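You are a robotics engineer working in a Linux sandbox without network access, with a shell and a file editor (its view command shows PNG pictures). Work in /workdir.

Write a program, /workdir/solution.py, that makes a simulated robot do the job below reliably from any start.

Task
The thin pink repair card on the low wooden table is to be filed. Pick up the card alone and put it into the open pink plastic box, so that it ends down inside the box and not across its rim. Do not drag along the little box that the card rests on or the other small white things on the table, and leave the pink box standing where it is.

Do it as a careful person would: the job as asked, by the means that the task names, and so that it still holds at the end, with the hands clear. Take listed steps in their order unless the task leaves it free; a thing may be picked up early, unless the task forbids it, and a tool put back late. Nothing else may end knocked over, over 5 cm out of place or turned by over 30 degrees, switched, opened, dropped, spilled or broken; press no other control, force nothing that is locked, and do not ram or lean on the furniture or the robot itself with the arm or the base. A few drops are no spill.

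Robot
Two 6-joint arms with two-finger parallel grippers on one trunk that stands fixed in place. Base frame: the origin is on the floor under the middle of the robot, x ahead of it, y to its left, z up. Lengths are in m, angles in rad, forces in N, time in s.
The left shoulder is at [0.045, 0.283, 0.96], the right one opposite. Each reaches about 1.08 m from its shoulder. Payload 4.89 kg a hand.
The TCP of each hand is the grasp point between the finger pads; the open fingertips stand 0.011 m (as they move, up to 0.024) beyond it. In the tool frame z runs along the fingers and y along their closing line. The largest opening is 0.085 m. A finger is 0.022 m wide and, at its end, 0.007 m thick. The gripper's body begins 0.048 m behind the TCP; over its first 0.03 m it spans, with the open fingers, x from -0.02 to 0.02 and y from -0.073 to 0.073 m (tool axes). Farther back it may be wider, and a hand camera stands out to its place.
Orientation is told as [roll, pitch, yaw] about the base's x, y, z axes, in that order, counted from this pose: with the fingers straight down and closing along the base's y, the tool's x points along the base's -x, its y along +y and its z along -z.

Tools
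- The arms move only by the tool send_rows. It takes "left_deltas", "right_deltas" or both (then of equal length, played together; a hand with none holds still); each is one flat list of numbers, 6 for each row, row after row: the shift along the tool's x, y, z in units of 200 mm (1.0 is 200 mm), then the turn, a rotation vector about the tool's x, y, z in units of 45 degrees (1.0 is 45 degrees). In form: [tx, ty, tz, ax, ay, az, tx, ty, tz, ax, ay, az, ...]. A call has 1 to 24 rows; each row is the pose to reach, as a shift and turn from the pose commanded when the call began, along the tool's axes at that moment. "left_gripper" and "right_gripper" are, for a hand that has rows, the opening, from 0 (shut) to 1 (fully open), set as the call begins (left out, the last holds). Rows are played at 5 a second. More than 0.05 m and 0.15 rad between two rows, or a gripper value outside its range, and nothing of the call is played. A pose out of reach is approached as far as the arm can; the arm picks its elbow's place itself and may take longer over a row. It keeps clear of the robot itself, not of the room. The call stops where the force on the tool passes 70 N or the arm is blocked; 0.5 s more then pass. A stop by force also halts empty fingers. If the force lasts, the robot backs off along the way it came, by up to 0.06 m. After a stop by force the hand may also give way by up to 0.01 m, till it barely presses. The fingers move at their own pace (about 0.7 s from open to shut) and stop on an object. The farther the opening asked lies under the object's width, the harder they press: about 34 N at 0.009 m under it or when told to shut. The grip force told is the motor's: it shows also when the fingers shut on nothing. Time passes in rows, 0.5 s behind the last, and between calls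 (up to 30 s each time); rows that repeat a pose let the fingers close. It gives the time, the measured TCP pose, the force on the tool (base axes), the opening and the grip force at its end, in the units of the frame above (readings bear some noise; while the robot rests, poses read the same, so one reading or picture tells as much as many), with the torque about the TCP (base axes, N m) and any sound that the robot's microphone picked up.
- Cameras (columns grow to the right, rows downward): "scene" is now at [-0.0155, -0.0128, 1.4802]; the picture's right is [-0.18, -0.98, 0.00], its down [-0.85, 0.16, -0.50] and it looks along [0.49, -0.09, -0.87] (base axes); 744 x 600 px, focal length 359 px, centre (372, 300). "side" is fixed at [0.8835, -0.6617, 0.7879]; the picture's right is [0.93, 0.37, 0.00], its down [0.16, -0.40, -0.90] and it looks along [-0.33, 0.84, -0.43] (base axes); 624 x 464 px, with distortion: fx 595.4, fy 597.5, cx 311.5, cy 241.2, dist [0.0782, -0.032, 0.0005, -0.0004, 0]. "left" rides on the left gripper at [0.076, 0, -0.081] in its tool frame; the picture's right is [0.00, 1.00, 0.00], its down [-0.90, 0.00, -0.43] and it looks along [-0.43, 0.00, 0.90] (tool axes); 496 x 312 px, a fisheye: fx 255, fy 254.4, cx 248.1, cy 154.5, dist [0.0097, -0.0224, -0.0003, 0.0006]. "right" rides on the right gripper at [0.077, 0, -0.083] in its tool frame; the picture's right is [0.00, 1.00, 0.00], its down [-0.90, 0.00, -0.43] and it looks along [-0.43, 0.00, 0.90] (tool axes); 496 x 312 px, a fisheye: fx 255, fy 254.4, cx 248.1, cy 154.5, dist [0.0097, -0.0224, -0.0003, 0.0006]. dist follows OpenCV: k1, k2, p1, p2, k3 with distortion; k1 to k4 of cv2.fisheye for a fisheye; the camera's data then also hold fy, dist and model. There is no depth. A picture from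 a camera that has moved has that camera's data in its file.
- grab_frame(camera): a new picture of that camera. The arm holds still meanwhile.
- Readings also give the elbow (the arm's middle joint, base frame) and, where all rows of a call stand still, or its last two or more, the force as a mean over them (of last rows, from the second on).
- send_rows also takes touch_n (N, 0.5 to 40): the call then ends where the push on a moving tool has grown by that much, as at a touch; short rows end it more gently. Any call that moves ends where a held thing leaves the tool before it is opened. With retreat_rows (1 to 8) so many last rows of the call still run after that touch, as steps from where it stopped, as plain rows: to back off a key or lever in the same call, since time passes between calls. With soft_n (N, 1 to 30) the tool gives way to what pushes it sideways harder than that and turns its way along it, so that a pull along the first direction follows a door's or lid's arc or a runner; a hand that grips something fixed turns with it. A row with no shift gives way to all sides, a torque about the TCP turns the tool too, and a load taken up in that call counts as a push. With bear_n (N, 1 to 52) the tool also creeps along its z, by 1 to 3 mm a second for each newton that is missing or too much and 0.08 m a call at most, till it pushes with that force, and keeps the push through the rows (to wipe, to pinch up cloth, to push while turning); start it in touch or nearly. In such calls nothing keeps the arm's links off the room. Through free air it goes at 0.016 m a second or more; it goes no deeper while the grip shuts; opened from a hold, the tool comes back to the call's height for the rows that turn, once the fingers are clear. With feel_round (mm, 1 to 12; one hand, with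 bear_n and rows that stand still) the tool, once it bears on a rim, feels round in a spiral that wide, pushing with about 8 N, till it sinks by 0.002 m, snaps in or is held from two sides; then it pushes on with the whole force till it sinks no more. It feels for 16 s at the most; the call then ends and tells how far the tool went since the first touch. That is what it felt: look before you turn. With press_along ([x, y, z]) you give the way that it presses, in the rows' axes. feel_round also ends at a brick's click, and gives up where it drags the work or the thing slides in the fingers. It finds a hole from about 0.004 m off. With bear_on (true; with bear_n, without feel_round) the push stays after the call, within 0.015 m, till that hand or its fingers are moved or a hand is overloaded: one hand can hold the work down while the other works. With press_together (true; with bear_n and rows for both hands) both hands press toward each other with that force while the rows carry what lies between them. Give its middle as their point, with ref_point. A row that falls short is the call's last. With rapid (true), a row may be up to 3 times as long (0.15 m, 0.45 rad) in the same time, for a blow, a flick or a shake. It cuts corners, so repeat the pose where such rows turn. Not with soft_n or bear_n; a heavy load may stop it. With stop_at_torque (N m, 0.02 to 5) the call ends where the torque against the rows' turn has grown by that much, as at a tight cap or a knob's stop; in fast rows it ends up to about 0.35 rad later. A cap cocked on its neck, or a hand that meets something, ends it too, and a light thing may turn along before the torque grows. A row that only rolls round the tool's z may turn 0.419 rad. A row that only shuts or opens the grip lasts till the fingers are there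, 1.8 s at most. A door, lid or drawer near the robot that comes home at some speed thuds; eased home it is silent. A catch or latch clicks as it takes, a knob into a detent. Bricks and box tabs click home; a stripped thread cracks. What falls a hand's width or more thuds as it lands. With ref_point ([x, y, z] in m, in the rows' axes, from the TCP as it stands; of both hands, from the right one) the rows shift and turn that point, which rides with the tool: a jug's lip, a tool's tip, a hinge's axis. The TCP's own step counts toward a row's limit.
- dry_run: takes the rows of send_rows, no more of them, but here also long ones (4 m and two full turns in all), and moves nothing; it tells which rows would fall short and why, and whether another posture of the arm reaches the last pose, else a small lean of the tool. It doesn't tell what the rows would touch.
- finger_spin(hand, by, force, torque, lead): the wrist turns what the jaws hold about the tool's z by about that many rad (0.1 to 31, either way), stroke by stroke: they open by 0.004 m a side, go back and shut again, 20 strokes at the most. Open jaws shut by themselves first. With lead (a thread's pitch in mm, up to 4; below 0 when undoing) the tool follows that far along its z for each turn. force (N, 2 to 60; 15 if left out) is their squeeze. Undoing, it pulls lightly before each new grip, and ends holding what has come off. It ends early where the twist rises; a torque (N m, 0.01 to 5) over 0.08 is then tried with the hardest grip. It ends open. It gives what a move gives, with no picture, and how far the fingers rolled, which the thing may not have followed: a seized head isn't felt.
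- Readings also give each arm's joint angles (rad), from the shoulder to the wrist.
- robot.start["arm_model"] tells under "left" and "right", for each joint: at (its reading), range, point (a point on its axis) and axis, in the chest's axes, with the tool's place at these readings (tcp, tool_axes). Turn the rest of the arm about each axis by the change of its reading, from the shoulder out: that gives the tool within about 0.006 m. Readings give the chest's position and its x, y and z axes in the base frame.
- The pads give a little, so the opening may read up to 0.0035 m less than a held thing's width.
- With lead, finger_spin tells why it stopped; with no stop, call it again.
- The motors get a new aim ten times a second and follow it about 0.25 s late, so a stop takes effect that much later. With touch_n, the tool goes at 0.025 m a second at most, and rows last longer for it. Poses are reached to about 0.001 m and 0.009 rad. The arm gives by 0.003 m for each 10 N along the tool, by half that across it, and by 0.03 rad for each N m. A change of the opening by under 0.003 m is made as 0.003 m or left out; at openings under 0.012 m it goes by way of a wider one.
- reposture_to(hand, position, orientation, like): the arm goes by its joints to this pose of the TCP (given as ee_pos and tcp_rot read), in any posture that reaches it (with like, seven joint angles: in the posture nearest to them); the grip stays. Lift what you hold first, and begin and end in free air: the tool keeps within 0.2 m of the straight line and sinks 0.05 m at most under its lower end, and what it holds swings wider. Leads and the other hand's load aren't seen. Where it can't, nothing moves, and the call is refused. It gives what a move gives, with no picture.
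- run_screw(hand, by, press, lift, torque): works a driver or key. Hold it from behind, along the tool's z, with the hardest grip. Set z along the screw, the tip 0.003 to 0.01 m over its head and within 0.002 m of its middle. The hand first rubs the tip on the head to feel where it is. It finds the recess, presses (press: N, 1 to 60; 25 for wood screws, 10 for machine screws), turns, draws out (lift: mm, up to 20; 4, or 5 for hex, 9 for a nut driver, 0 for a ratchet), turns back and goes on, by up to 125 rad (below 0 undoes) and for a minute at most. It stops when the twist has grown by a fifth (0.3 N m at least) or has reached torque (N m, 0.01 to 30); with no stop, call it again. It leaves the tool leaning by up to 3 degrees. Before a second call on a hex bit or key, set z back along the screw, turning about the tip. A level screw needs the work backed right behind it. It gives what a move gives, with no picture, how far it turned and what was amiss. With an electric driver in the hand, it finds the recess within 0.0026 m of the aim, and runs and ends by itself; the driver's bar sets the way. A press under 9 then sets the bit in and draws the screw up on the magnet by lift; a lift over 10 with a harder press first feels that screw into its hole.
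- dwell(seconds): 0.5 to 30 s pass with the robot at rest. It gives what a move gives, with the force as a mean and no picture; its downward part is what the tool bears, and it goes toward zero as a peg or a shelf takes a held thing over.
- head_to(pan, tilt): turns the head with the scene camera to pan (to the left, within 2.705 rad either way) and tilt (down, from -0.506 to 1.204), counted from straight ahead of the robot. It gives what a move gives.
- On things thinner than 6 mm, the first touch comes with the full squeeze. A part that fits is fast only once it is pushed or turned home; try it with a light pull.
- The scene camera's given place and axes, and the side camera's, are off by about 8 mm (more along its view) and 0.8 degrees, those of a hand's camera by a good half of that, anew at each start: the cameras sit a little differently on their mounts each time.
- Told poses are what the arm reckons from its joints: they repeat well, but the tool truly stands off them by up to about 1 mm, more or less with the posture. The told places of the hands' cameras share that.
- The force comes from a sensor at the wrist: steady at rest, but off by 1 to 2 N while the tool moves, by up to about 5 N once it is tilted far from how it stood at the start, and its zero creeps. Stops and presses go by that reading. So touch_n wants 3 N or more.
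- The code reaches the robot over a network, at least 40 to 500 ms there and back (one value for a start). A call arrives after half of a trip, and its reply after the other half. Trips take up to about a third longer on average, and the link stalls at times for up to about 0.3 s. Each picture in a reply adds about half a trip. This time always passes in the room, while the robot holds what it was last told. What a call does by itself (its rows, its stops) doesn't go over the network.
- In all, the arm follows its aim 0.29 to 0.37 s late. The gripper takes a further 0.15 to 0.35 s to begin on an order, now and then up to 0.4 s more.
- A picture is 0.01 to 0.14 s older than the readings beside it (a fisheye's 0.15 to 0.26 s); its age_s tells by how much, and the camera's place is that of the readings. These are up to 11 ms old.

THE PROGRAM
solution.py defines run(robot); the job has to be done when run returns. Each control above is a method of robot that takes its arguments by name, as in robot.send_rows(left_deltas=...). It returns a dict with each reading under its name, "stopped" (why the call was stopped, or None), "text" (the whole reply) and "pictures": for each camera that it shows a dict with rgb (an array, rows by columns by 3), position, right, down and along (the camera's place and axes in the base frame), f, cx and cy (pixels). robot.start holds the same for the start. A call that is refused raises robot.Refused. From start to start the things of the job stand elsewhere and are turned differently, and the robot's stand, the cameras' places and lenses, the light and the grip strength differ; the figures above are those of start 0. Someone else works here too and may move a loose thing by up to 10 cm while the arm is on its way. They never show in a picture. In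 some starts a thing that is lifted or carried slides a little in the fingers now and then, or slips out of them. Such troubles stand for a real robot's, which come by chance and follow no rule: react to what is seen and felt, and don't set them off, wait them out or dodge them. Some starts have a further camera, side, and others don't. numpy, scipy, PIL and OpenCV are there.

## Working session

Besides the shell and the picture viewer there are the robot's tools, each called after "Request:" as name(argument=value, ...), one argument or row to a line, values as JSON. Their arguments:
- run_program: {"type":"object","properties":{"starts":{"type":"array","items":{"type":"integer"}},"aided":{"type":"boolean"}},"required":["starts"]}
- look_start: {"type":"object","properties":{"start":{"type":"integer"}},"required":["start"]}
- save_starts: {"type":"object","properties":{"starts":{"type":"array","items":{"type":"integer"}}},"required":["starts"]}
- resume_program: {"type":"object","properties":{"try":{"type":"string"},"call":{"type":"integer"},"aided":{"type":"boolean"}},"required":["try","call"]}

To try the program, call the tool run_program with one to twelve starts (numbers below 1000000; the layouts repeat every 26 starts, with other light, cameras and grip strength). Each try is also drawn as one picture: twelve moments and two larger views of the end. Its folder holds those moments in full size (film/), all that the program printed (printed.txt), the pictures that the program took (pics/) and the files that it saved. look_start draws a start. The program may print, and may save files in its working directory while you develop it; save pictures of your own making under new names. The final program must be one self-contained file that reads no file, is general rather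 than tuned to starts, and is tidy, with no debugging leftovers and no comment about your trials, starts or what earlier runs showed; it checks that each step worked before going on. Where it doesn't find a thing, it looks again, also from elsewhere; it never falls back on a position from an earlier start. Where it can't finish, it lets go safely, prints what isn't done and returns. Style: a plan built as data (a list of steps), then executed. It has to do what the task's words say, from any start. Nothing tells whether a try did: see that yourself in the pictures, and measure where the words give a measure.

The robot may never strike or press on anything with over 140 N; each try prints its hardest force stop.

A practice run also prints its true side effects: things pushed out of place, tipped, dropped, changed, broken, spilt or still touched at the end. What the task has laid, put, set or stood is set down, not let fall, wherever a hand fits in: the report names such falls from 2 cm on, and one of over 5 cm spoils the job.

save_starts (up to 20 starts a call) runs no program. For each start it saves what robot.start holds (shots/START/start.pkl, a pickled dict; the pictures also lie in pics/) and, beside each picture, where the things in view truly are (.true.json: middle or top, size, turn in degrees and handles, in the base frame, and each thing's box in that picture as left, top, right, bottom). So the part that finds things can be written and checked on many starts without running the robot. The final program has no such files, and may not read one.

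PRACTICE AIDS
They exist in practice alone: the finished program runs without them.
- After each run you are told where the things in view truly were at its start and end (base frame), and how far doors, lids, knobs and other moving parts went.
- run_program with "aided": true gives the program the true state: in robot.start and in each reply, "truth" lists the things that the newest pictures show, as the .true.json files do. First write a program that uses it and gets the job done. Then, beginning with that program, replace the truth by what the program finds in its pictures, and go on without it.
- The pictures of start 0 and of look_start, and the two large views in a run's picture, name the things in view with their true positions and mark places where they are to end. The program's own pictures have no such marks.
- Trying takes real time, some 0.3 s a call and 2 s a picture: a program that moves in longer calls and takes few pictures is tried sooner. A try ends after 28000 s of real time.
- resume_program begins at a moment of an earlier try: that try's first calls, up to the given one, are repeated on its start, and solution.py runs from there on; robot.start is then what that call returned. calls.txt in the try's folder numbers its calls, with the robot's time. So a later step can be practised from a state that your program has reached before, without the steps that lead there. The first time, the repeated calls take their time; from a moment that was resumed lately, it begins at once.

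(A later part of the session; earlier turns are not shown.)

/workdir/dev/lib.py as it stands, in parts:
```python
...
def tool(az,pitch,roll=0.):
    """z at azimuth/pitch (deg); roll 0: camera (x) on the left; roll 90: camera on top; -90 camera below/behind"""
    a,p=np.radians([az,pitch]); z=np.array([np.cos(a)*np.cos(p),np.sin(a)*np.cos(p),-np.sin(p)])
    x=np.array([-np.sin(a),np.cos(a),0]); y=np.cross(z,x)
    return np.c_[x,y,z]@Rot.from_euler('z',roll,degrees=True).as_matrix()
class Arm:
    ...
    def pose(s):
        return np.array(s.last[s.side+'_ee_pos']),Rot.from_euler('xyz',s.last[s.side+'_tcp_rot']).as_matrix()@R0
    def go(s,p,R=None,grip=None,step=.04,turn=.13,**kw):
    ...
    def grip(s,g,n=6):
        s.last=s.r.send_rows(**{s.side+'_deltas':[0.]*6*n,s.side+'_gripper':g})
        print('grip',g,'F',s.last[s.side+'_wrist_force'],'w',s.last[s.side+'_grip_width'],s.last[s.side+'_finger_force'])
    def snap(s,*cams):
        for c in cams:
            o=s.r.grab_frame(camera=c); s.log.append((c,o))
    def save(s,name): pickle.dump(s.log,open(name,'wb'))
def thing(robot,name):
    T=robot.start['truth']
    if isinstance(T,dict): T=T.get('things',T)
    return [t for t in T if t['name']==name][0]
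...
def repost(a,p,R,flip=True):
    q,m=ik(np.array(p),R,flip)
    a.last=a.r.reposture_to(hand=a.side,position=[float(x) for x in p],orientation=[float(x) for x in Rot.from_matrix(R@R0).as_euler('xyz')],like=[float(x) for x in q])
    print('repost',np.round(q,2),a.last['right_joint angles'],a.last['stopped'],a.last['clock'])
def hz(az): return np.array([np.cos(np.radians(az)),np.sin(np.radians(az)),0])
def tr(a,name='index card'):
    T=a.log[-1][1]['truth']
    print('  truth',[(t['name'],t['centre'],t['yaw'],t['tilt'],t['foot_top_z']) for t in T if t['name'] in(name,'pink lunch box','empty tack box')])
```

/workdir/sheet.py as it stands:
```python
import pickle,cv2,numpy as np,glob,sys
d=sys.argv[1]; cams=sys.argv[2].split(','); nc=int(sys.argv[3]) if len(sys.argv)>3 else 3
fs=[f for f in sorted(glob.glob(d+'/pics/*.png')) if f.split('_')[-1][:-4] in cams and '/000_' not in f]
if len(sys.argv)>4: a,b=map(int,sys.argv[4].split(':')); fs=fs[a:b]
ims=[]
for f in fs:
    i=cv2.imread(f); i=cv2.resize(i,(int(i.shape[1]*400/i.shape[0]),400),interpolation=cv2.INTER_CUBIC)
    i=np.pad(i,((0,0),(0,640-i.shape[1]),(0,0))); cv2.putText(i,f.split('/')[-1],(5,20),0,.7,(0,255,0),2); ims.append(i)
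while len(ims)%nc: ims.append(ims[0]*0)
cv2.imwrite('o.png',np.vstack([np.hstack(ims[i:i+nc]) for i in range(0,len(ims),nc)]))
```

```bash
cd /workdir; cut -c1-260 runs/004_start0/printed.txt | head -30; python3 sheet.py runs/004_start0 right 3; cp o.png o2.png;  python3 sheet.py runs/004_start0 side,left,scene 3
```

```text
repost [-0.23  1.14 -0.    2.06  1.02 -0.64 -2.08] [-0.236, 1.143, 0.0, 2.058, 1.023, -0.642, -2.079] None 3.4
go [ 0.4868 -0.0178  0.381 ] err [-1.   0.1 -0.2] rot [-0.1  -0.02  0.  ] F [-0.1, -4.7, -5.4] w 0.0173 0.1 q [0.337, 1.805, 0.0, 1.585, 1.817, -1.121, -1.571] []
go [ 0.4868 -0.0178  0.331 ] err [-0.2  0.5  0.2] rot [ 0.07 -0.08 -0.  ] F [-0.1, -4.6, -5.7] w 0.0173 0.2 q [0.335, 1.922, 0.0, 1.429, 1.784, -1.119, -1.569] []
STOP stopped in row 2 (right hand): the force on the tool changed by as much as was asked; the commanded pose now lies on the row's line, as far along as the tool got
go [0.5222 0.0175 0.331 ] err [-0.7 -1.1  0.4] rot [-0.1  -0.08  0.  ] F [-1.1, -5.1, -5.7] w 0.0173 0.1 q [0.391, 1.901, 0.0, 1.323, 1.651, -1.176, -1.571] []
  truth [('index card', [0.577, 0.061, 0.33], 45.0, 0, [0.329, 0.331]), ('empty tack box', [0.577, 0.061, 0.313], 15.0, 0, [0.3, 0.325]), ('pink lunch box', [0.832, -0.051, 0.334], 50.0, 0, [0.3, 0.367])]
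grip 0 F [-0.8, -4.7, -5.9] w 0.0024 27.9
  truth [('index card', [0.577, 0.061, 0.332], 45.0, 1, [0.33, 0.334]), ('empty tack box', [0.577, 0.061, 0.313], 15.0, 0, [0.3, 0.325]), ('pink lunch box', [0.832, -0.051, 0.334], 50.0, 0, [0.3, 0.367])]
go [0.5222 0.0175 0.361 ] err [ 0.3 -0.1 -0.5] rot [ 0.01 -0.08 -0.  ] F [-0.1, -4.5, -6.4] w 0.0024 27.9 q [0.394, 1.831, 0.0, 1.412, 1.67, -1.178, -1.571] []
  truth [('index card', [0.578, 0.062, 0.361], 45.0, 1, [0.359, 0.363]), ('empty tack box', [0.577, 0.061, 0.313], 15.0, 0, [0.3, 0.325]), ('pink lunch box', [0.832, -0.051, 0.334], 50.0, 0, [0.3, 0.367])]
go [0.5222 0.0175 0.461 ] err [-0.7 -0.  -0.1] rot [-0.1  -0.08  0.  ] F [-0.6, -4.2, -5.9] w 0.0024 28.6 q [0.394, 1.595, 0.0, 1.684, 1.709, -1.178, -1.571] []
go [ 0.8017 -0.0813  0.4689] err [-0.6 -1.8  0.4] rot [ 0.02  0.25 -0.2 ] F [-1.1, -3.1, -4.3] w 0.0024 27.9 q [0.112, 1.539, 0.0, 0.843, 0.028, -1.061, -2.023] []
  truth [('index card', [0.849, -0.047, 0.425], 45.0, 37, [0.387, 0.464]), ('pink lunch box', [0.832, -0.051, 0.334], 50.0, 0, [0.3, 0.367]), ('empty tack box', [0.577, 0.061, 0.313], 15.0, 0, [0.3, 0.325])]
go [ 0.8017 -0.0813  0.4089] err [ 0.5  0.5 -0.4] rot [ 0.02 -0.15  0.12] F [-0.7, -3.1, -3.7] w 0.0024 28.3 q [0.113, 1.696, 0.0, 0.663, 0.003, -1.056, -2.03] []
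go [ 0.8017 -0.0813  0.3889] err [0.3 0.8 0.7] rot [-0.03  0.25 -0.2 ] F [-0.6, -2.5, -4.0] w 0.0024 28.0 q [0.115, 1.745, 0.0, 0.607, 0.0, -1.063, -2.021] []
  truth [('index card', [0.848, -0.045, 0.346], 45.0, 37, [0.307, 0.385]), ('pink lunch box', [0.832, -0.051, 0.334], 50.0, 0, [0.3, 0.367]), ('empty tack box', [0.577, 0.061, 0.313], 15.0, 0, [0.3, 0.325])]
grip 0.12 F [-0.5, -2.5, -3.7] w 0.0099 0.0
  truth [('index card', [0.848, -0.046, 0.341], 45.0, 36, [0.303, 0.38]), ('pink lunch box', [0.832, -0.051, 0.334], 50.0, 0, [0.3, 0.367]), ('empty tack box', [0.577, 0.061, 0.313], 15.0, 0, [0.3, 0.325])]
go [ 0.785  -0.098   0.4074] err [ 0.1 -1.  -0.2] rot [-0.03 -0.08  0.21] F [-0.3, -2.5, -4.4] w 0.0099 0.0 q [0.086, 1.651, 0.0, 0.792, 0.077, -1.037, -2.053] []
clock: 30.3
left_ee_pos: [0.5091, 0.2342, 0.6479]
left_tcp_rot: [0.0, 0.0, 0.0]
left_wrist_force: [0.0, 0.1, 0.6]
left_wrist_torque: [-0.02, 0.01, -0.01]
left_grip_width: 0.0853
left_finger_force: 0.0
left_joint angles: [0.112, 0.742, 0.0, 2.194, 2.936, 1.571, 0.112]
left_elbow: [0.3441, 0.3809, 1.2741]
right_ee_pos: [0.7851, -0.099, 0.4072]
right_tcp_rot: [0.907, -0.002, -0.782]
```

View /workdir/o2.png

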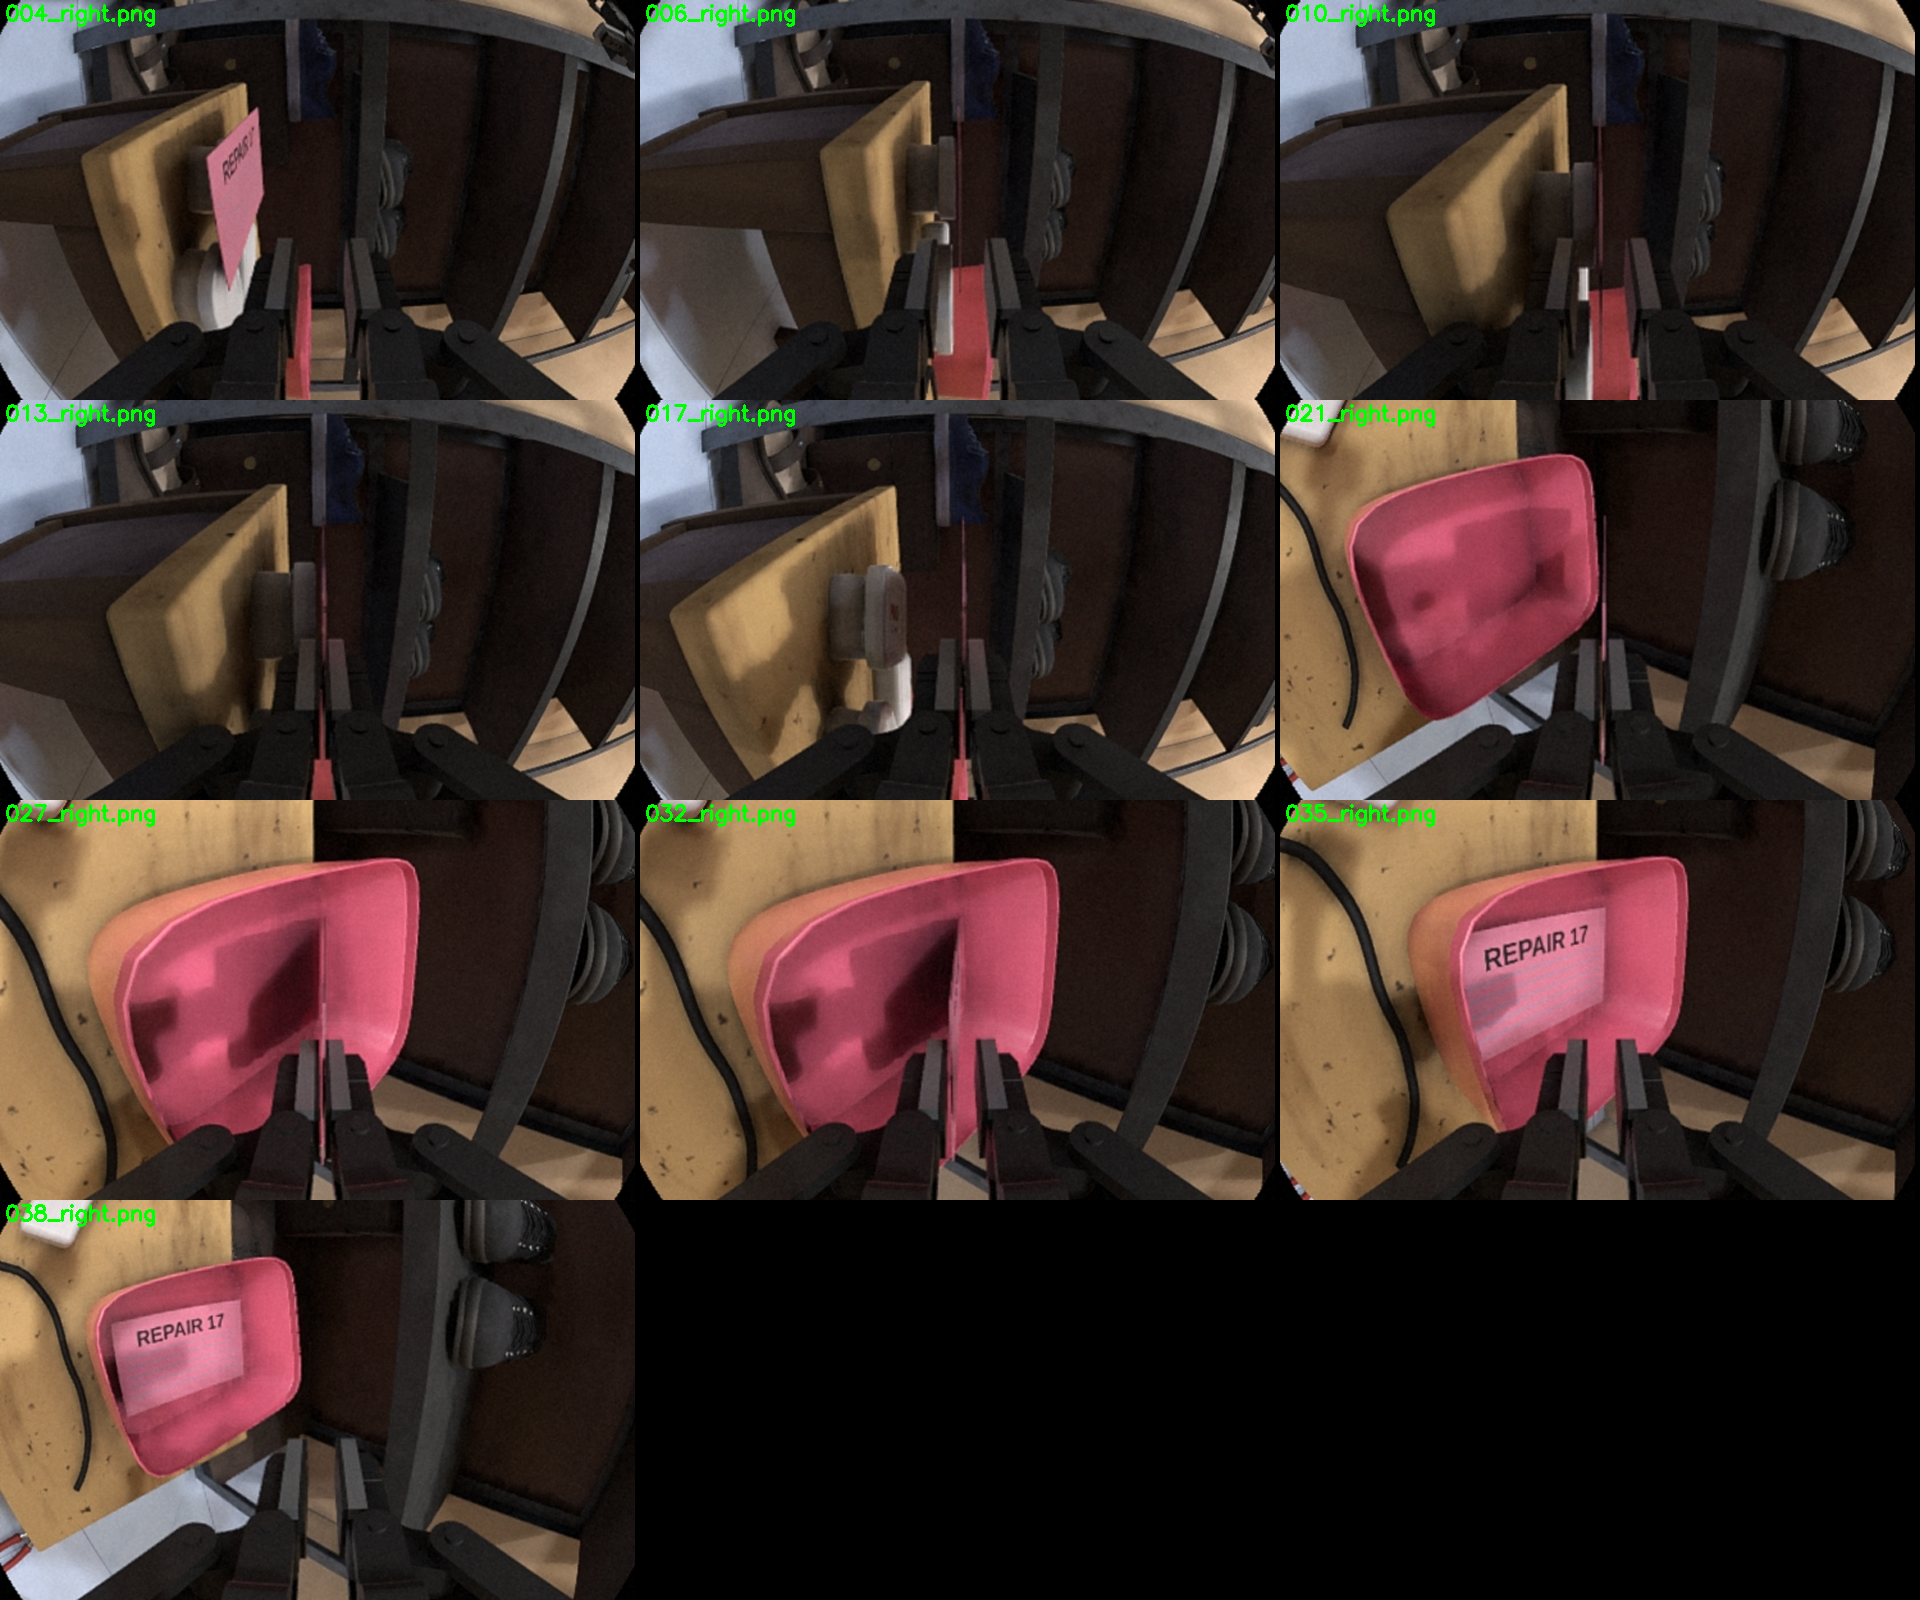

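View /workdir/o.png

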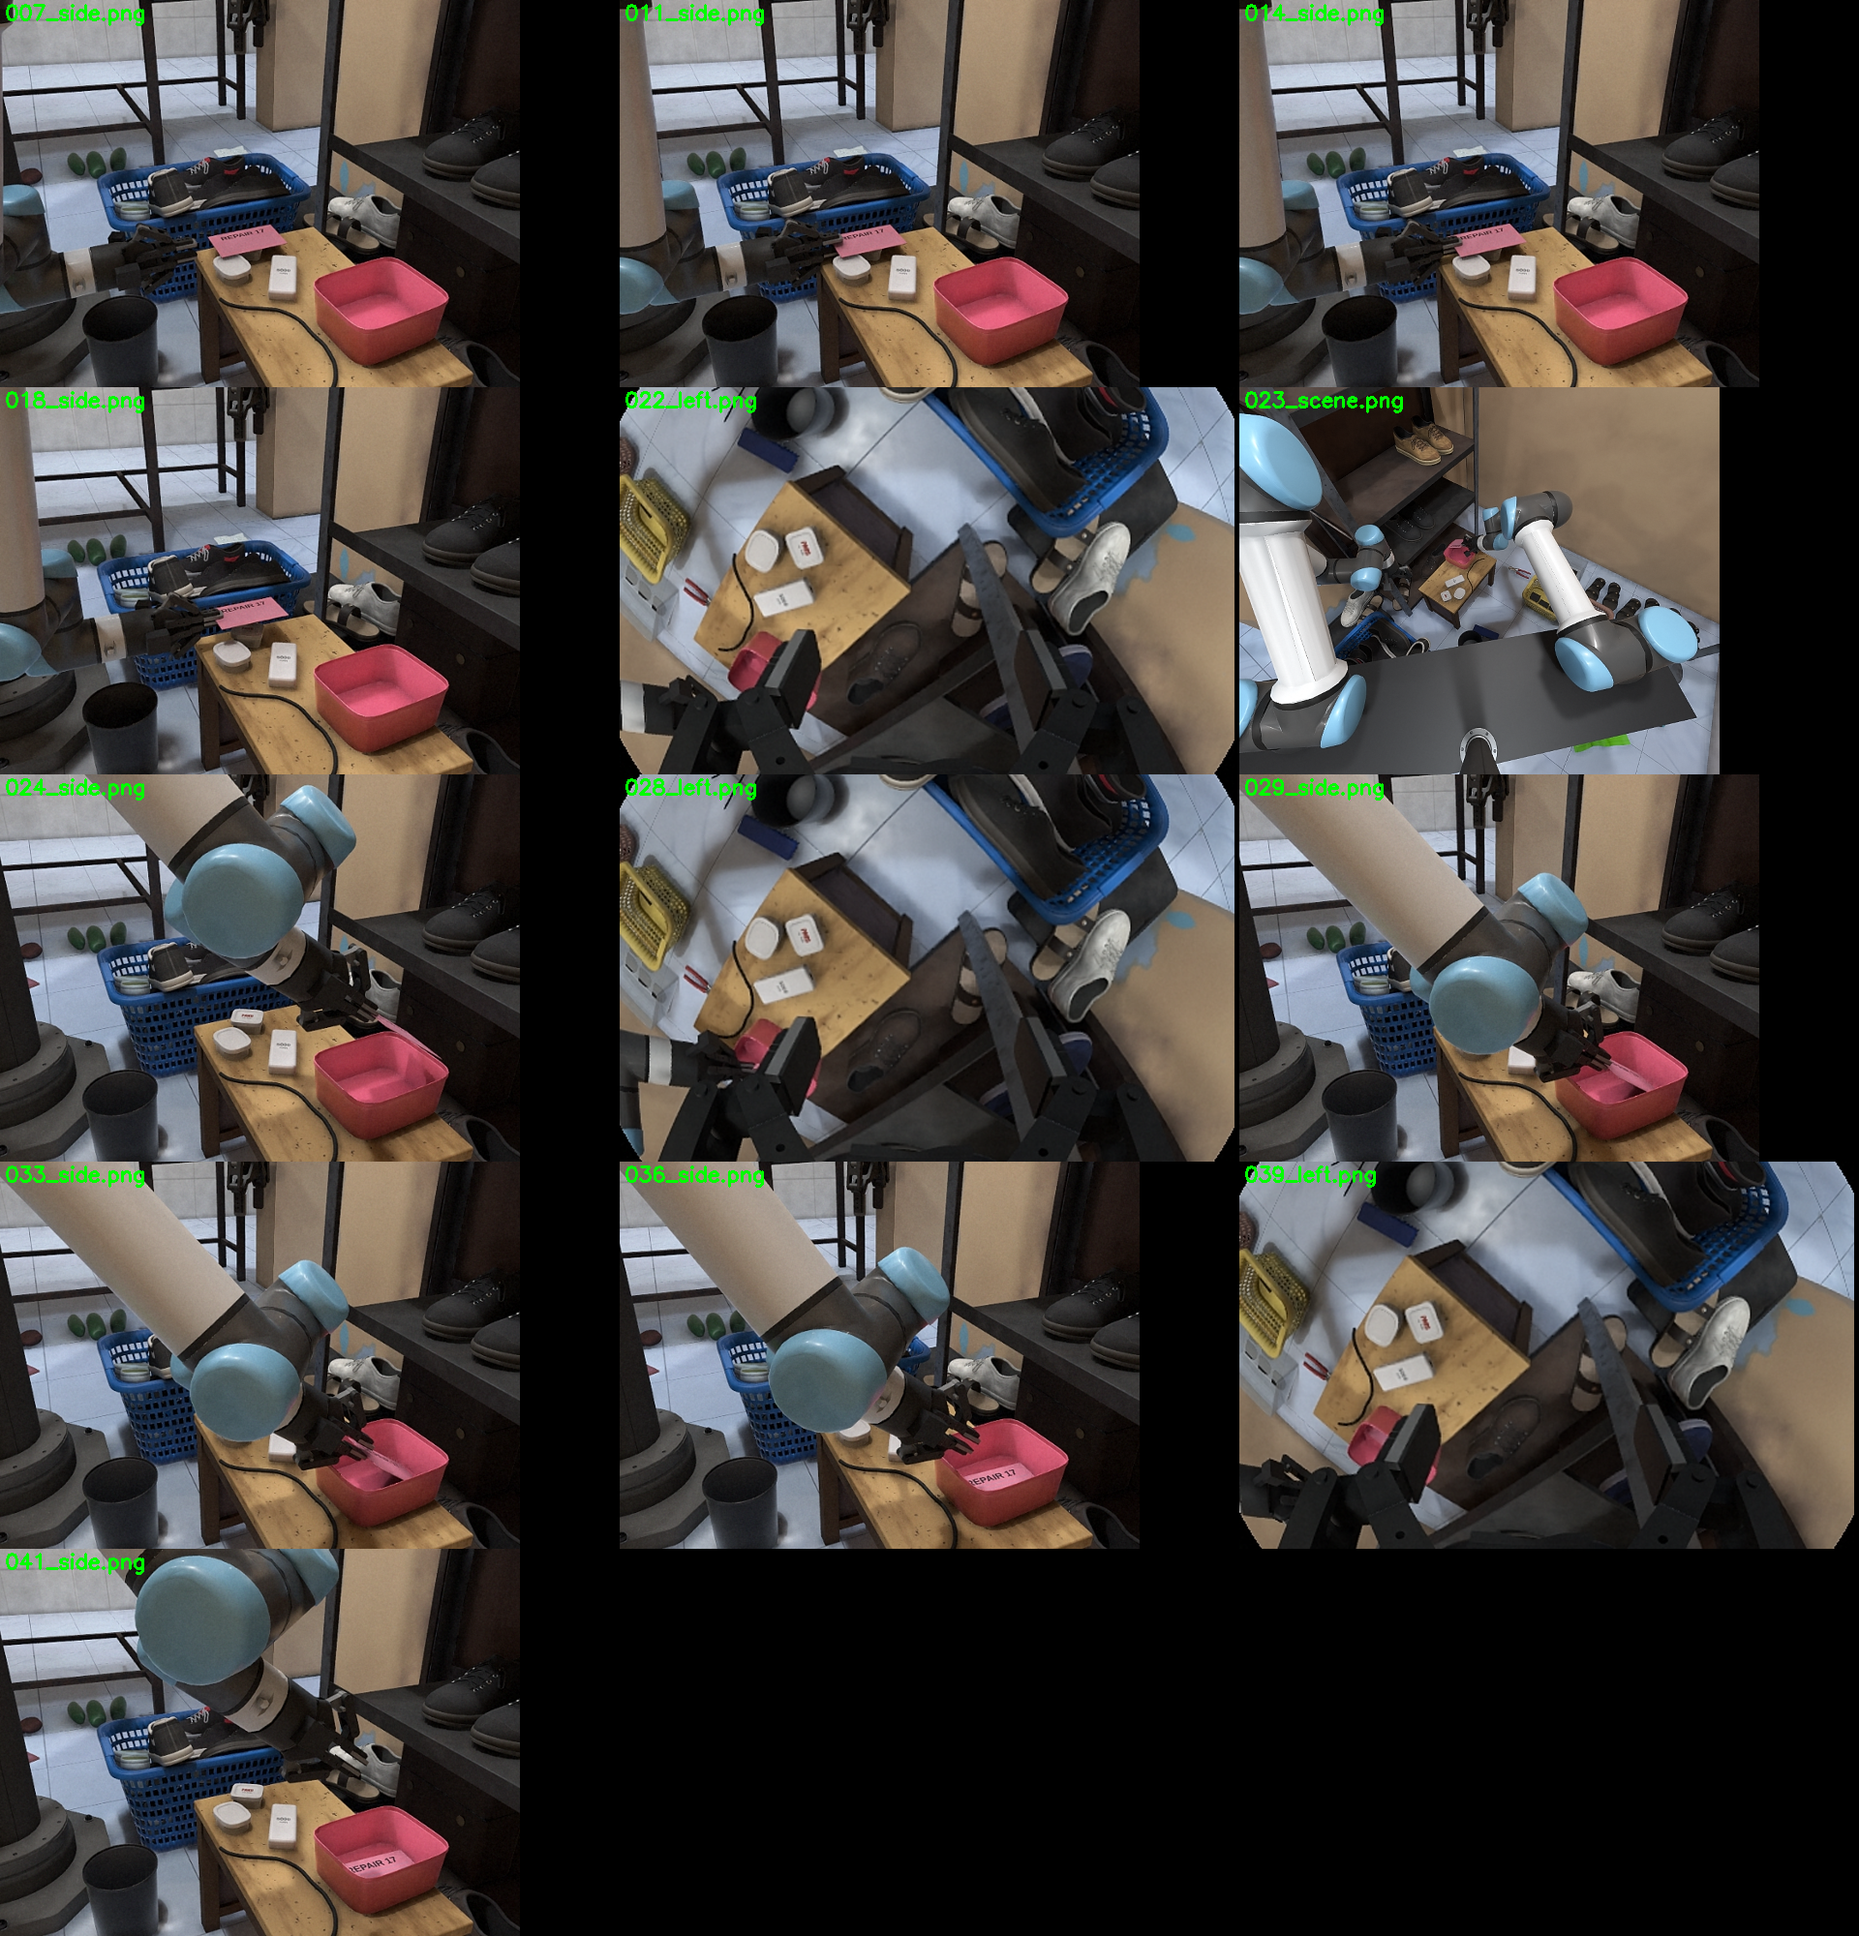

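```bash
cd /workdir; cat > dev/e3.py <<'E'
def run(robot):
    a=Arm(robot); c=np.array(thing(robot,'index card')['centre']); b=np.array(thing(robot,'pink box')['top']); yaw=(thing(robot,'pink box')['yaw']+90)%180-90
    repost(a,[.55,-.2,.58],tool(45,20))
    R=tool(45,0)
    for s,z0 in ((.008,.318),(.02,.325),(.03,.33),(.037,.335),(.044,.342),(.052,.35),(.065,.36),(.08,.372),(.1,.376)):
        tip=c+(-.086+s)*U+.19*V; tip[2]=z0; p=tip-.024*R[:,2]
        a.go(p+[0,0,.01],R,grip=0); a.go(p,R)
        a.go(p-[0,0,.02],R,step=.001,touch_n=3)
        q,_=a.pose(); print('PROFILE s %.4f h %.4f'%((q+.024*R[:,2]-c)@U+.086,q[2]-.3),a.last['stopped'] is not None)
        a.go(p+[0,0,.01],R)
    a.go(p+[0,0,.01]-.13*U,R)
    tip=c-.05*U-.008*V+[0,0,.002]; p=tip-.024*R[:,2]
    a.go(p-.05*U,R,grip=.16); a.go(p-.05*U,R)
    a.go(p,R,touch_n=4)
    a.grip(0)
    a.go(p+[0,0,.13],R)
    Rr=tool(yaw-12,42); pr=b+.06*hz(yaw-12)-.137*Rr[:,2]+[0,0,.026]
    a.go(pr+[0,0,.06],Rr); a.go(pr,Rr); a.snap('right'); tr(a)
    a.grip(.6); a.snap('right'); tr(a)
    a.go(pr-.03*Rr[:,2],Rr,step=.005); a.snap('right'); tr(a)
    a.go(pr-.03*Rr[:,2]+[0,0,.1],Rr); a.snap('right'); tr(a)
    a.save('e.pkl')
E
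cat dev/lib.py dev/e3.py > solution.py
```

```text
(no output)
```

Request:
run_program(
  starts=[0],
  aided=true,
)

```text
start 0: the program ran to its end; ended at 90 s after 52 calls; force stops 0; side effects: index card was let fall 5 cm into its place; picture: runs/005_start0/film.png
truly, at the start (base frame, m): index card middle [0.577, 0.061, 0.33], turned 45.0 degrees; pink box top [0.832, -0.051, 0.304], turned 50.0 degrees; black cable middle [0.717, -0.111, 0.303]; lid middle [0.58, -0.014, 0.322], turned 145.0 degrees; lid middle [0.577, 0.061, 0.324], turned 15.0 degrees; empty earphone case middle [0.58, -0.014, 0.312], turned 145.0 degrees; empty tack box middle [0.577, 0.061, 0.313], turned 15.0 degrees; power bank middle [0.668, 0.002, 0.311], turned 17.0 degrees; black plimsoll middle [0.426, 0.388, 0.25], turned -136.0 degrees; pink lunch box middle [0.832, -0.051, 0.334], turned 50.0 degrees
truly, at the end (base frame, m): index card middle [0.842, -0.045, 0.305], turned 38.0 degrees; pink box top [0.844, -0.044, 0.304], turned 52.0 degrees; pink lunch box middle [0.844, -0.044, 0.334], turned 52.0 degrees; black cable middle [0.717, -0.111, 0.303]; power bank middle [0.668, 0.002, 0.311], turned 17.0 degrees; lid middle [0.58, -0.014, 0.322], turned 145.0 degrees; empty earphone case middle [0.58, -0.014, 0.312], turned 145.0 degrees; low wooden table top [0.721, -0.028, 0.3], turned 45.0 degrees; lid middle [0.577, 0.061, 0.324], turned 15.0 degrees; empty tack box middle [0.577, 0.061, 0.313], turned 15.0 degrees; black work shoe middle [1.039, 0.163, 0.519], turned -137.0 degrees; black work shoe middle [0.955, 0.247, 0.519], turned -137.0 degrees; black plimsoll middle [0.426, 0.388, 0.25], turned -136.0 degrees
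-0.0804  0.386 ] err [-1.3  0.4  0. ] rot [0.3  0.03 0.23] F [-0.6, -4.6, -6.0] w 0.0 27.4 q [0.073, 1.782, 0.0, 1.189, 1.405, -0.859, -1.569] []
go [ 0.6124 -0.1723  0.386 ] err [ 0.5 -0.3  0.4] rot [0.13 0.21 0.23] F [-0.4, -4.2, -5.7] w 0.0 27.5 q [-0.152, 1.773, 0.0, 1.501, 1.705, -0.635, -1.573] []
go [ 0.4837 -0.021   0.332 ] err [-1.2 -0.7  0.5] rot [ 0.01  0.09 -0.11] F [-0.1, -5.2, -5.4] w 0.0139 0.0 q [0.33, 1.922, 0.0, 1.447, 1.798, -1.115, -1.569] []
go [ 0.4837 -0.021   0.332 ] err [-0.2  0.4  0.3] rot [ 0.01  0.03 -0.11] F [-0.4, -4.9, -5.8] w 0.0139 0.1 q [0.33, 1.92, 0.0, 1.445, 1.792, -1.117, -1.569] []
go [0.519  0.0143 0.332 ] err [0.4 0.6 0.1] rot [ 0.01  0.03 -0.11] F [-0.3, -4.7, -5.7] w 0.0139 0.1 q [0.391, 1.901, 0.0, 1.332, 1.66, -1.178, -1.569] []
grip 0 F [-0.2, -4.5, -5.6] w 0.0024 27.4
go [0.519  0.0143 0.462 ] err [ 0.1 -0.  -0.4] rot [-0.22  0.09 -0.23] F [-0.1, -4.8, -5.3] w 0.002 28.0 q [0.391, 1.593, 0.0, 1.696, 1.716, -1.178, -1.569] []
go [ 0.7991 -0.0767  0.4817] err [ 0.2 -0.6  1.8] rot [0.3  0.12 0.27] F [-0.3, -3.0, -3.6] w 0.0017 26.8 q [0.159, 1.487, 0.0, 0.883, 0.007, -1.204, -1.927] []
go [ 0.7991 -0.0767  0.4217] err [-0.8  0.4  0.1] rot [0.13 0.2  0.36] F [-0.7, -3.4, -1.3] w 0.0027 27.6 q [0.162, 1.63, 0.0, 0.74, 0.003, -1.21, -1.927] []
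  truth [('index card', [0.86, -0.04, 0.387], 37.0, 20, [0.364, 0.411]), ('pink lunch box', [0.844, -0.044, 0.336], 52.0, 2, [0.299, 0.373]), ('empty tack box', [0.577, 0.061, 0.313], 15.0, 0, [0.3, 0.325])]
grip 0.6 F [-0.5, -2.6, -3.5] w 0.0517 0.2
  truth [('index card', [0.842, -0.045, 0.305], 38.0, 0, [0.304, 0.306]), ('pink lunch box', [0.844, -0.044, 0.334], 52.0, 0, [0.3, 0.367]), ('empty tack box', [0.577, 0.061, 0.313], 15.0, 0, [0.3, 0.325])]
go [ 0.7815 -0.0905  0.4417] err [0.2 0.1 0.4] rot [-0.22  0.02 -0.02] F [-0.1, -3.1, -3.6] w 0.0517 0.1 q [0.143, 1.539, 0.0, 0.901, 0.061, -1.194, -1.937] []
  truth [('index card', [0.842, -0.045, 0.305], 38.0, 0, [0.304, 0.306]), ('pink lunch box', [0.844, -0.044, 0.334], 52.0, 0, [0.3, 0.367]), ('empty tack box', [0.577, 0.061, 0.313], 15.0, 0, [0.3, 0.325])]
go [ 0.7815 -0.0905  0.5417] err [-0.6 -0.   0.3] rot [-0.1   0.02 -0.02] F [-0.2, -2.7, -4.1] w 0.0517 0.1 q [0.143, 1.326, 0.0, 1.075, 0.026, -1.194, -1.937] []
  truth [('index card', [0.842, -0.045, 0.305], 38.0, 0, [0.304, 0.306]), ('pink lunch box', [0.844, -0.044, 0.334], 52.0, 0, [0.3, 0.367]), ('empty tack box', [0.577, 0.061, 0.313], 15.0, 0, [0.3, 0.325])]
```

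```bash
cd /workdir; grep -E "PROFILE|truth" runs/005_start0/printed.txt | cut -c1-200
```

```text
PROFILE s 0.0081 h 0.0127 True
PROFILE s 0.0201 h 0.0127 True
PROFILE s 0.0302 h 0.0133 True
PROFILE s 0.0369 h 0.0167 True
PROFILE s 0.0442 h 0.0299 True
PROFILE s 0.0522 h 0.0367 True
PROFILE s 0.0645 h 0.0467 True
PROFILE s 0.0805 h 0.0599 True
PROFILE s 0.0999 h 0.0608 True
  truth [('index card', [0.86, -0.04, 0.387], 37.0, 20, [0.364, 0.411]), ('pink lunch box', [0.844, -0.044, 0.336], 52.0, 2, [0.299, 0.373]), ('empty tack box', [0.577, 0.061, 0.313], 15.0, 0, [0.3, 0
  truth [('index card', [0.842, -0.045, 0.305], 38.0, 0, [0.304, 0.306]), ('pink lunch box', [0.844, -0.044, 0.334], 52.0, 0, [0.3, 0.367]), ('empty tack box', [0.577, 0.061, 0.313], 15.0, 0, [0.3, 0.
  truth [('index card', [0.842, -0.045, 0.305], 38.0, 0, [0.304, 0.306]), ('pink lunch box', [0.844, -0.044, 0.334], 52.0, 0, [0.3, 0.367]), ('empty tack box', [0.577, 0.061, 0.313], 15.0, 0, [0.3, 0.
  truth [('index card', [0.842, -0.045, 0.305], 38.0, 0, [0.304, 0.306]), ('pink lunch box', [0.844, -0.044, 0.334], 52.0, 0, [0.3, 0.367]), ('empty tack box', [0.577, 0.061, 0.313], 15.0, 0, [0.3, 0.
```

```bash
cd /workdir; ls runs/005_start0/film; python3 sheet.py runs/005_start0 right 2; cat runs/005_start0/calls.txt | tail -15
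```

```text
00_0s.png
01_6s.png
02_17s.png
03_24s.png
04_32s.png
05_45s.png
06_52s.png
07_66s.png
08_72s.png
09_77s.png
10_88s.png
11_90s.png
38 69.0 s send_rows
39 71.0 s send_rows
40 72.0 s send_rows
41 74.8 s send_rows
42 77.4 s send_rows
43 79.0 s send_rows
44 81.4 s send_rows
45 82.6 s send_rows
46 82.8 s grab_frame
47 85.7 s send_rows
48 85.8 s grab_frame
49 88.1 s send_rows
50 88.3 s grab_frame
51 89.7 s send_rows
52 89.9 s grab_frame
```

View /workdir/o.png

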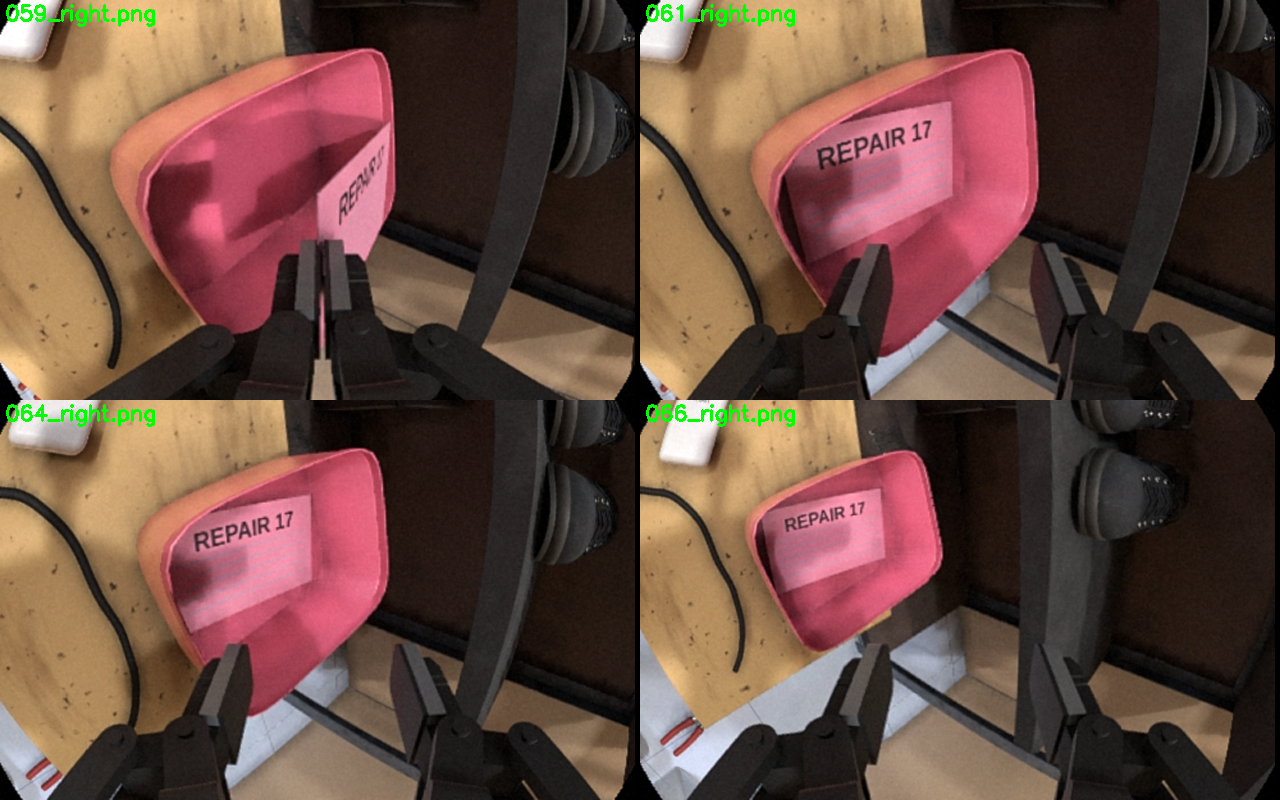

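View /workdir/runs/005_start0/film.png

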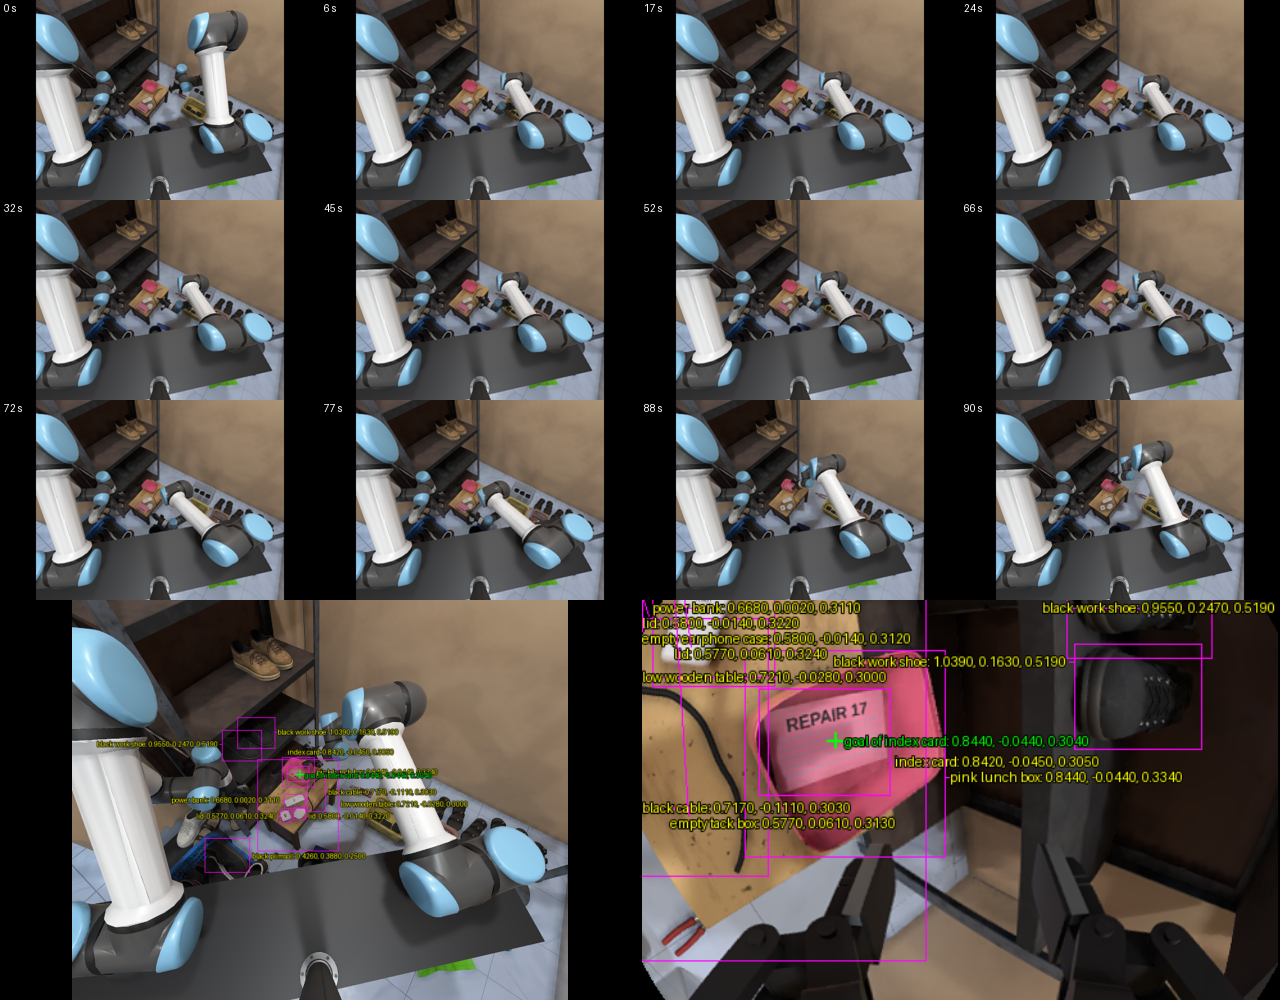

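```bash
cd /workdir; cat > dev/e4.py <<'E'
def run(robot):
    a=Arm(robot); c=np.array(thing(robot,'index card')['centre']); b=np.array(thing(robot,'pink box')['top']); yaw=(thing(robot,'pink box')['yaw']+90)%180-90
    repost(a,[.55,-.2,.58],tool(45,20))
    for depth,pit in ((.0135,0),(.009,0),(.022,8)):
        R=tool(45,pit); tip=c+(-.0635+depth)*U-.008*V+[0,0,.002]; p=tip-.024*R[:,2]
        a.go(p-.05*U+[0,0,.05],R,grip=.16); a.go(p-.05*U,R)
        a.go(p,R,touch_n=4)
        p1=p+[0,0,.085*np.tan(np.radians(pit))]
        a.go(p1,R,step=.003); a.snap('right'); tr(a)
        a.grip(0); a.snap('right'); tr(a)
        a.go(p+[0,0,.13],R); a.snap('right'); tr(a)
        a.go(p+[0,0,.16]+.1*V,tool(38,42)); a.snap('right'); tr(a)
        a.go(p+[0,0,.13],tool(38,42)); a.snap('right'); tr(a)
        a.last=robot.dwell(seconds=8); a.snap('right'); tr(a)
        a.go(p+[0,0,.13],R); a.go(p1+[0,0,.01],R); a.go(p1,R); a.snap('right'); tr(a)
        a.grip(.16); a.go(p,R,step=.003); a.go(p-.05*U,R); a.snap('right'); tr(a)
        c=np.array([t for t in a.log[-1][1]['truth'] if t['name']=='index card'][0]['centre'])
    a.save('e.pkl')
E
sed -i "s/in(name,'pink lunch box','empty tack box')/in(name,)+more/; s/def tr(a,name='index card'):/def tr(a,more=(),name='index card'):/" dev/lib.py
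cat dev/lib.py dev/e4.py > solution.py
```

```text
(no output)
```

Request:
run_program(
  starts=[0],
  aided=true,
)

```text
start 0: the program ran to its end; ended at 106 s after 70 calls; force stops 0; side effects: none; picture: runs/006_start0/film.png
truly, at the start (base frame, m): index card middle [0.577, 0.061, 0.33], turned 45.0 degrees; pink box top [0.832, -0.051, 0.304], turned 50.0 degrees; black cable middle [0.717, -0.111, 0.303]; lid middle [0.58, -0.014, 0.322], turned 145.0 degrees; lid middle [0.577, 0.061, 0.324], turned 15.0 degrees; empty earphone case middle [0.58, -0.014, 0.312], turned 145.0 degrees; empty tack box middle [0.577, 0.061, 0.313], turned 15.0 degrees; power bank middle [0.668, 0.002, 0.311], turned 17.0 degrees; black plimsoll middle [0.426, 0.388, 0.25], turned -136.0 degrees; pink lunch box middle [0.832, -0.051, 0.334], turned 50.0 degrees
truly, at the end (base frame, m): index card middle [0.581, 0.065, 0.33], turned 46.0 degrees; pink box top [0.832, -0.051, 0.304], turned 50.0 degrees; lid middle [0.58, -0.014, 0.322], turned 145.0 degrees; empty earphone case middle [0.58, -0.014, 0.312], turned 145.0 degrees; lid middle [0.577, 0.061, 0.324], turned 15.0 degrees; empty tack box middle [0.577, 0.061, 0.313], turned 15.0 degrees; power bank middle [0.668, 0.002, 0.311], turned 17.0 degrees; low wooden table top [0.721, -0.028, 0.3], turned 45.0 degrees; black cable middle [0.717, -0.111, 0.303]; black tub middle [0.346, -0.033, 0.079], turned 45.0 degrees; pink lunch box middle [0.832, -0.051, 0.334], turned 50.0 degrees; blue scrubbing brush middle [0.428, -0.142, 0.017], turned 57.0 degrees; grey running shoe middle [0.269, 0.281, 0.287], turned 130.0 degrees; black plimsoll middle [0.426, 0.388, 0.25], turned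 -136.0 degrees; black school shoe middle [0.395, 0.383, 0.148], turned -133.0 degrees
4.6, -5.6] w 0.0139 0.0 q [0.353, 1.709, 0.0, 1.625, 1.611, -1.141, -1.635] []
go [ 0.4938 -0.0098  0.3353] err [-0.4 -0.6  0.4] rot [-0.07 -0.14  0.02] F [-0.4, -4.7, -5.2] w 0.0139 0.0 q [0.351, 1.82, 0.0, 1.489, 1.585, -1.14, -1.635] []
go [0.5292 0.0255 0.3353] err [ 0.2 -0.2  0.3] rot [-0.07 -0.15 -0.09] F [-0.6, -4.8, -5.5] w 0.0139 0.2 q [0.407, 1.808, 0.0, 1.367, 1.45, -1.194, -1.627] []
go [0.5292 0.0255 0.3473] err [ 0.2  0.9 -0.4] rot [0.1  0.37 0.35] F [-0.3, -4.7, -5.6] w 0.0139 0.1 q [0.415, 1.782, 0.0, 1.4, 1.463, -1.211, -1.628] []
  truth [('index card', [0.581, 0.066, 0.333], 45.0, 7, [0.324, 0.343])]
grip 0 F [-0.4, -4.5, -5.6] w 0.0024 27.7
  truth [('index card', [0.582, 0.067, 0.338], 45.0, 8, [0.328, 0.348])]
go [0.5292 0.0255 0.4653] err [ 0.7 -0.8  0.7] rot [-0.3 -0.1 -0.1] F [-0.2, -4.2, -5.7] w 0.0024 28.3 q [0.407, 1.497, 0.0, 1.703, 1.475, -1.194, -1.627] []
  truth [('index card', [0.582, 0.065, 0.457], 46.0, 8, [0.446, 0.467])]
go [ 0.5999 -0.0452  0.4953] err [-0.1 -0.2 -0.2] rot [ 0.3  -0.27  0.01] F [-0.7, -2.6, -3.8] w 0.0024 27.8 q [0.298, 1.236, 0.0, 1.581, 0.483, -1.297, -1.819] []
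  truth [('index card', [0.644, -0.021, 0.451], 39.0, 41, [0.408, 0.494])]
go [0.5292 0.0255 0.4653] err [-0.1  0.7 -0.7] rot [-0.1   0.06 -0.05] F [0.1, -3.1, -3.4] w 0.0024 27.3 q [0.51, 1.292, 0.0, 1.571, 0.55, -1.459, -1.674] []
  truth [('index card', [0.573, 0.05, 0.42], 39.0, 42, [0.377, 0.464])]
  truth [('index card', [0.573, 0.05, 0.42], 39.0, 42, [0.377, 0.464])]
go [0.5292 0.0255 0.4653] err [-0.4  0.3  0.2] rot [-0.12  0.18  0.21] F [-0.4, -4.5, -5.9] w 0.0024 28.4 q [0.412, 1.501, 0.0, 1.702, 1.48, -1.203, -1.628] []
go [0.5292 0.0255 0.3573] err [-0.1  0.7  0.2] rot [ 0.28 -0.04 -0.11] F [-0.5, -4.7, -5.3] w 0.0024 28.4 q [0.41, 1.759, 0.0, 1.428, 1.473, -1.201, -1.621] []
go [0.5292 0.0255 0.3473] err [-0.1 -0.6  0.1] rot [-0.01 -0.01  0.12] F [-0.7, -4.5, -5.3] w 0.0024 28.1 q [0.408, 1.78, 0.0, 1.403, 1.463, -1.197, -1.628] []
  truth [('index card', [0.582, 0.066, 0.338], 46.0, 8, [0.328, 0.348])]
grip 0.16 F [-0.5, -4.4, -5.3] w 0.0139 0.1
go [0.5292 0.0255 0.3353] err [0.6 0.1 0.3] rot [-0.07 -0.01  0.12] F [-0.3, -4.3, -3.6] w 0.0136 0.1 q [0.41, 1.808, 0.0, 1.367, 1.452, -1.199, -1.628] []
go [ 0.4938 -0.0098  0.3353] err [ 0.3  0.1 -0.1] rot [ 0.22 -0.05 -0.22] F [0.0, -4.2, -5.3] w 0.0139 0.1 q [0.354, 1.824, 0.0, 1.484, 1.588, -1.145, -1.63] []
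  truth [('index card', [0.581, 0.065, 0.33], 46.0, 0, [0.329, 0.331])]
```

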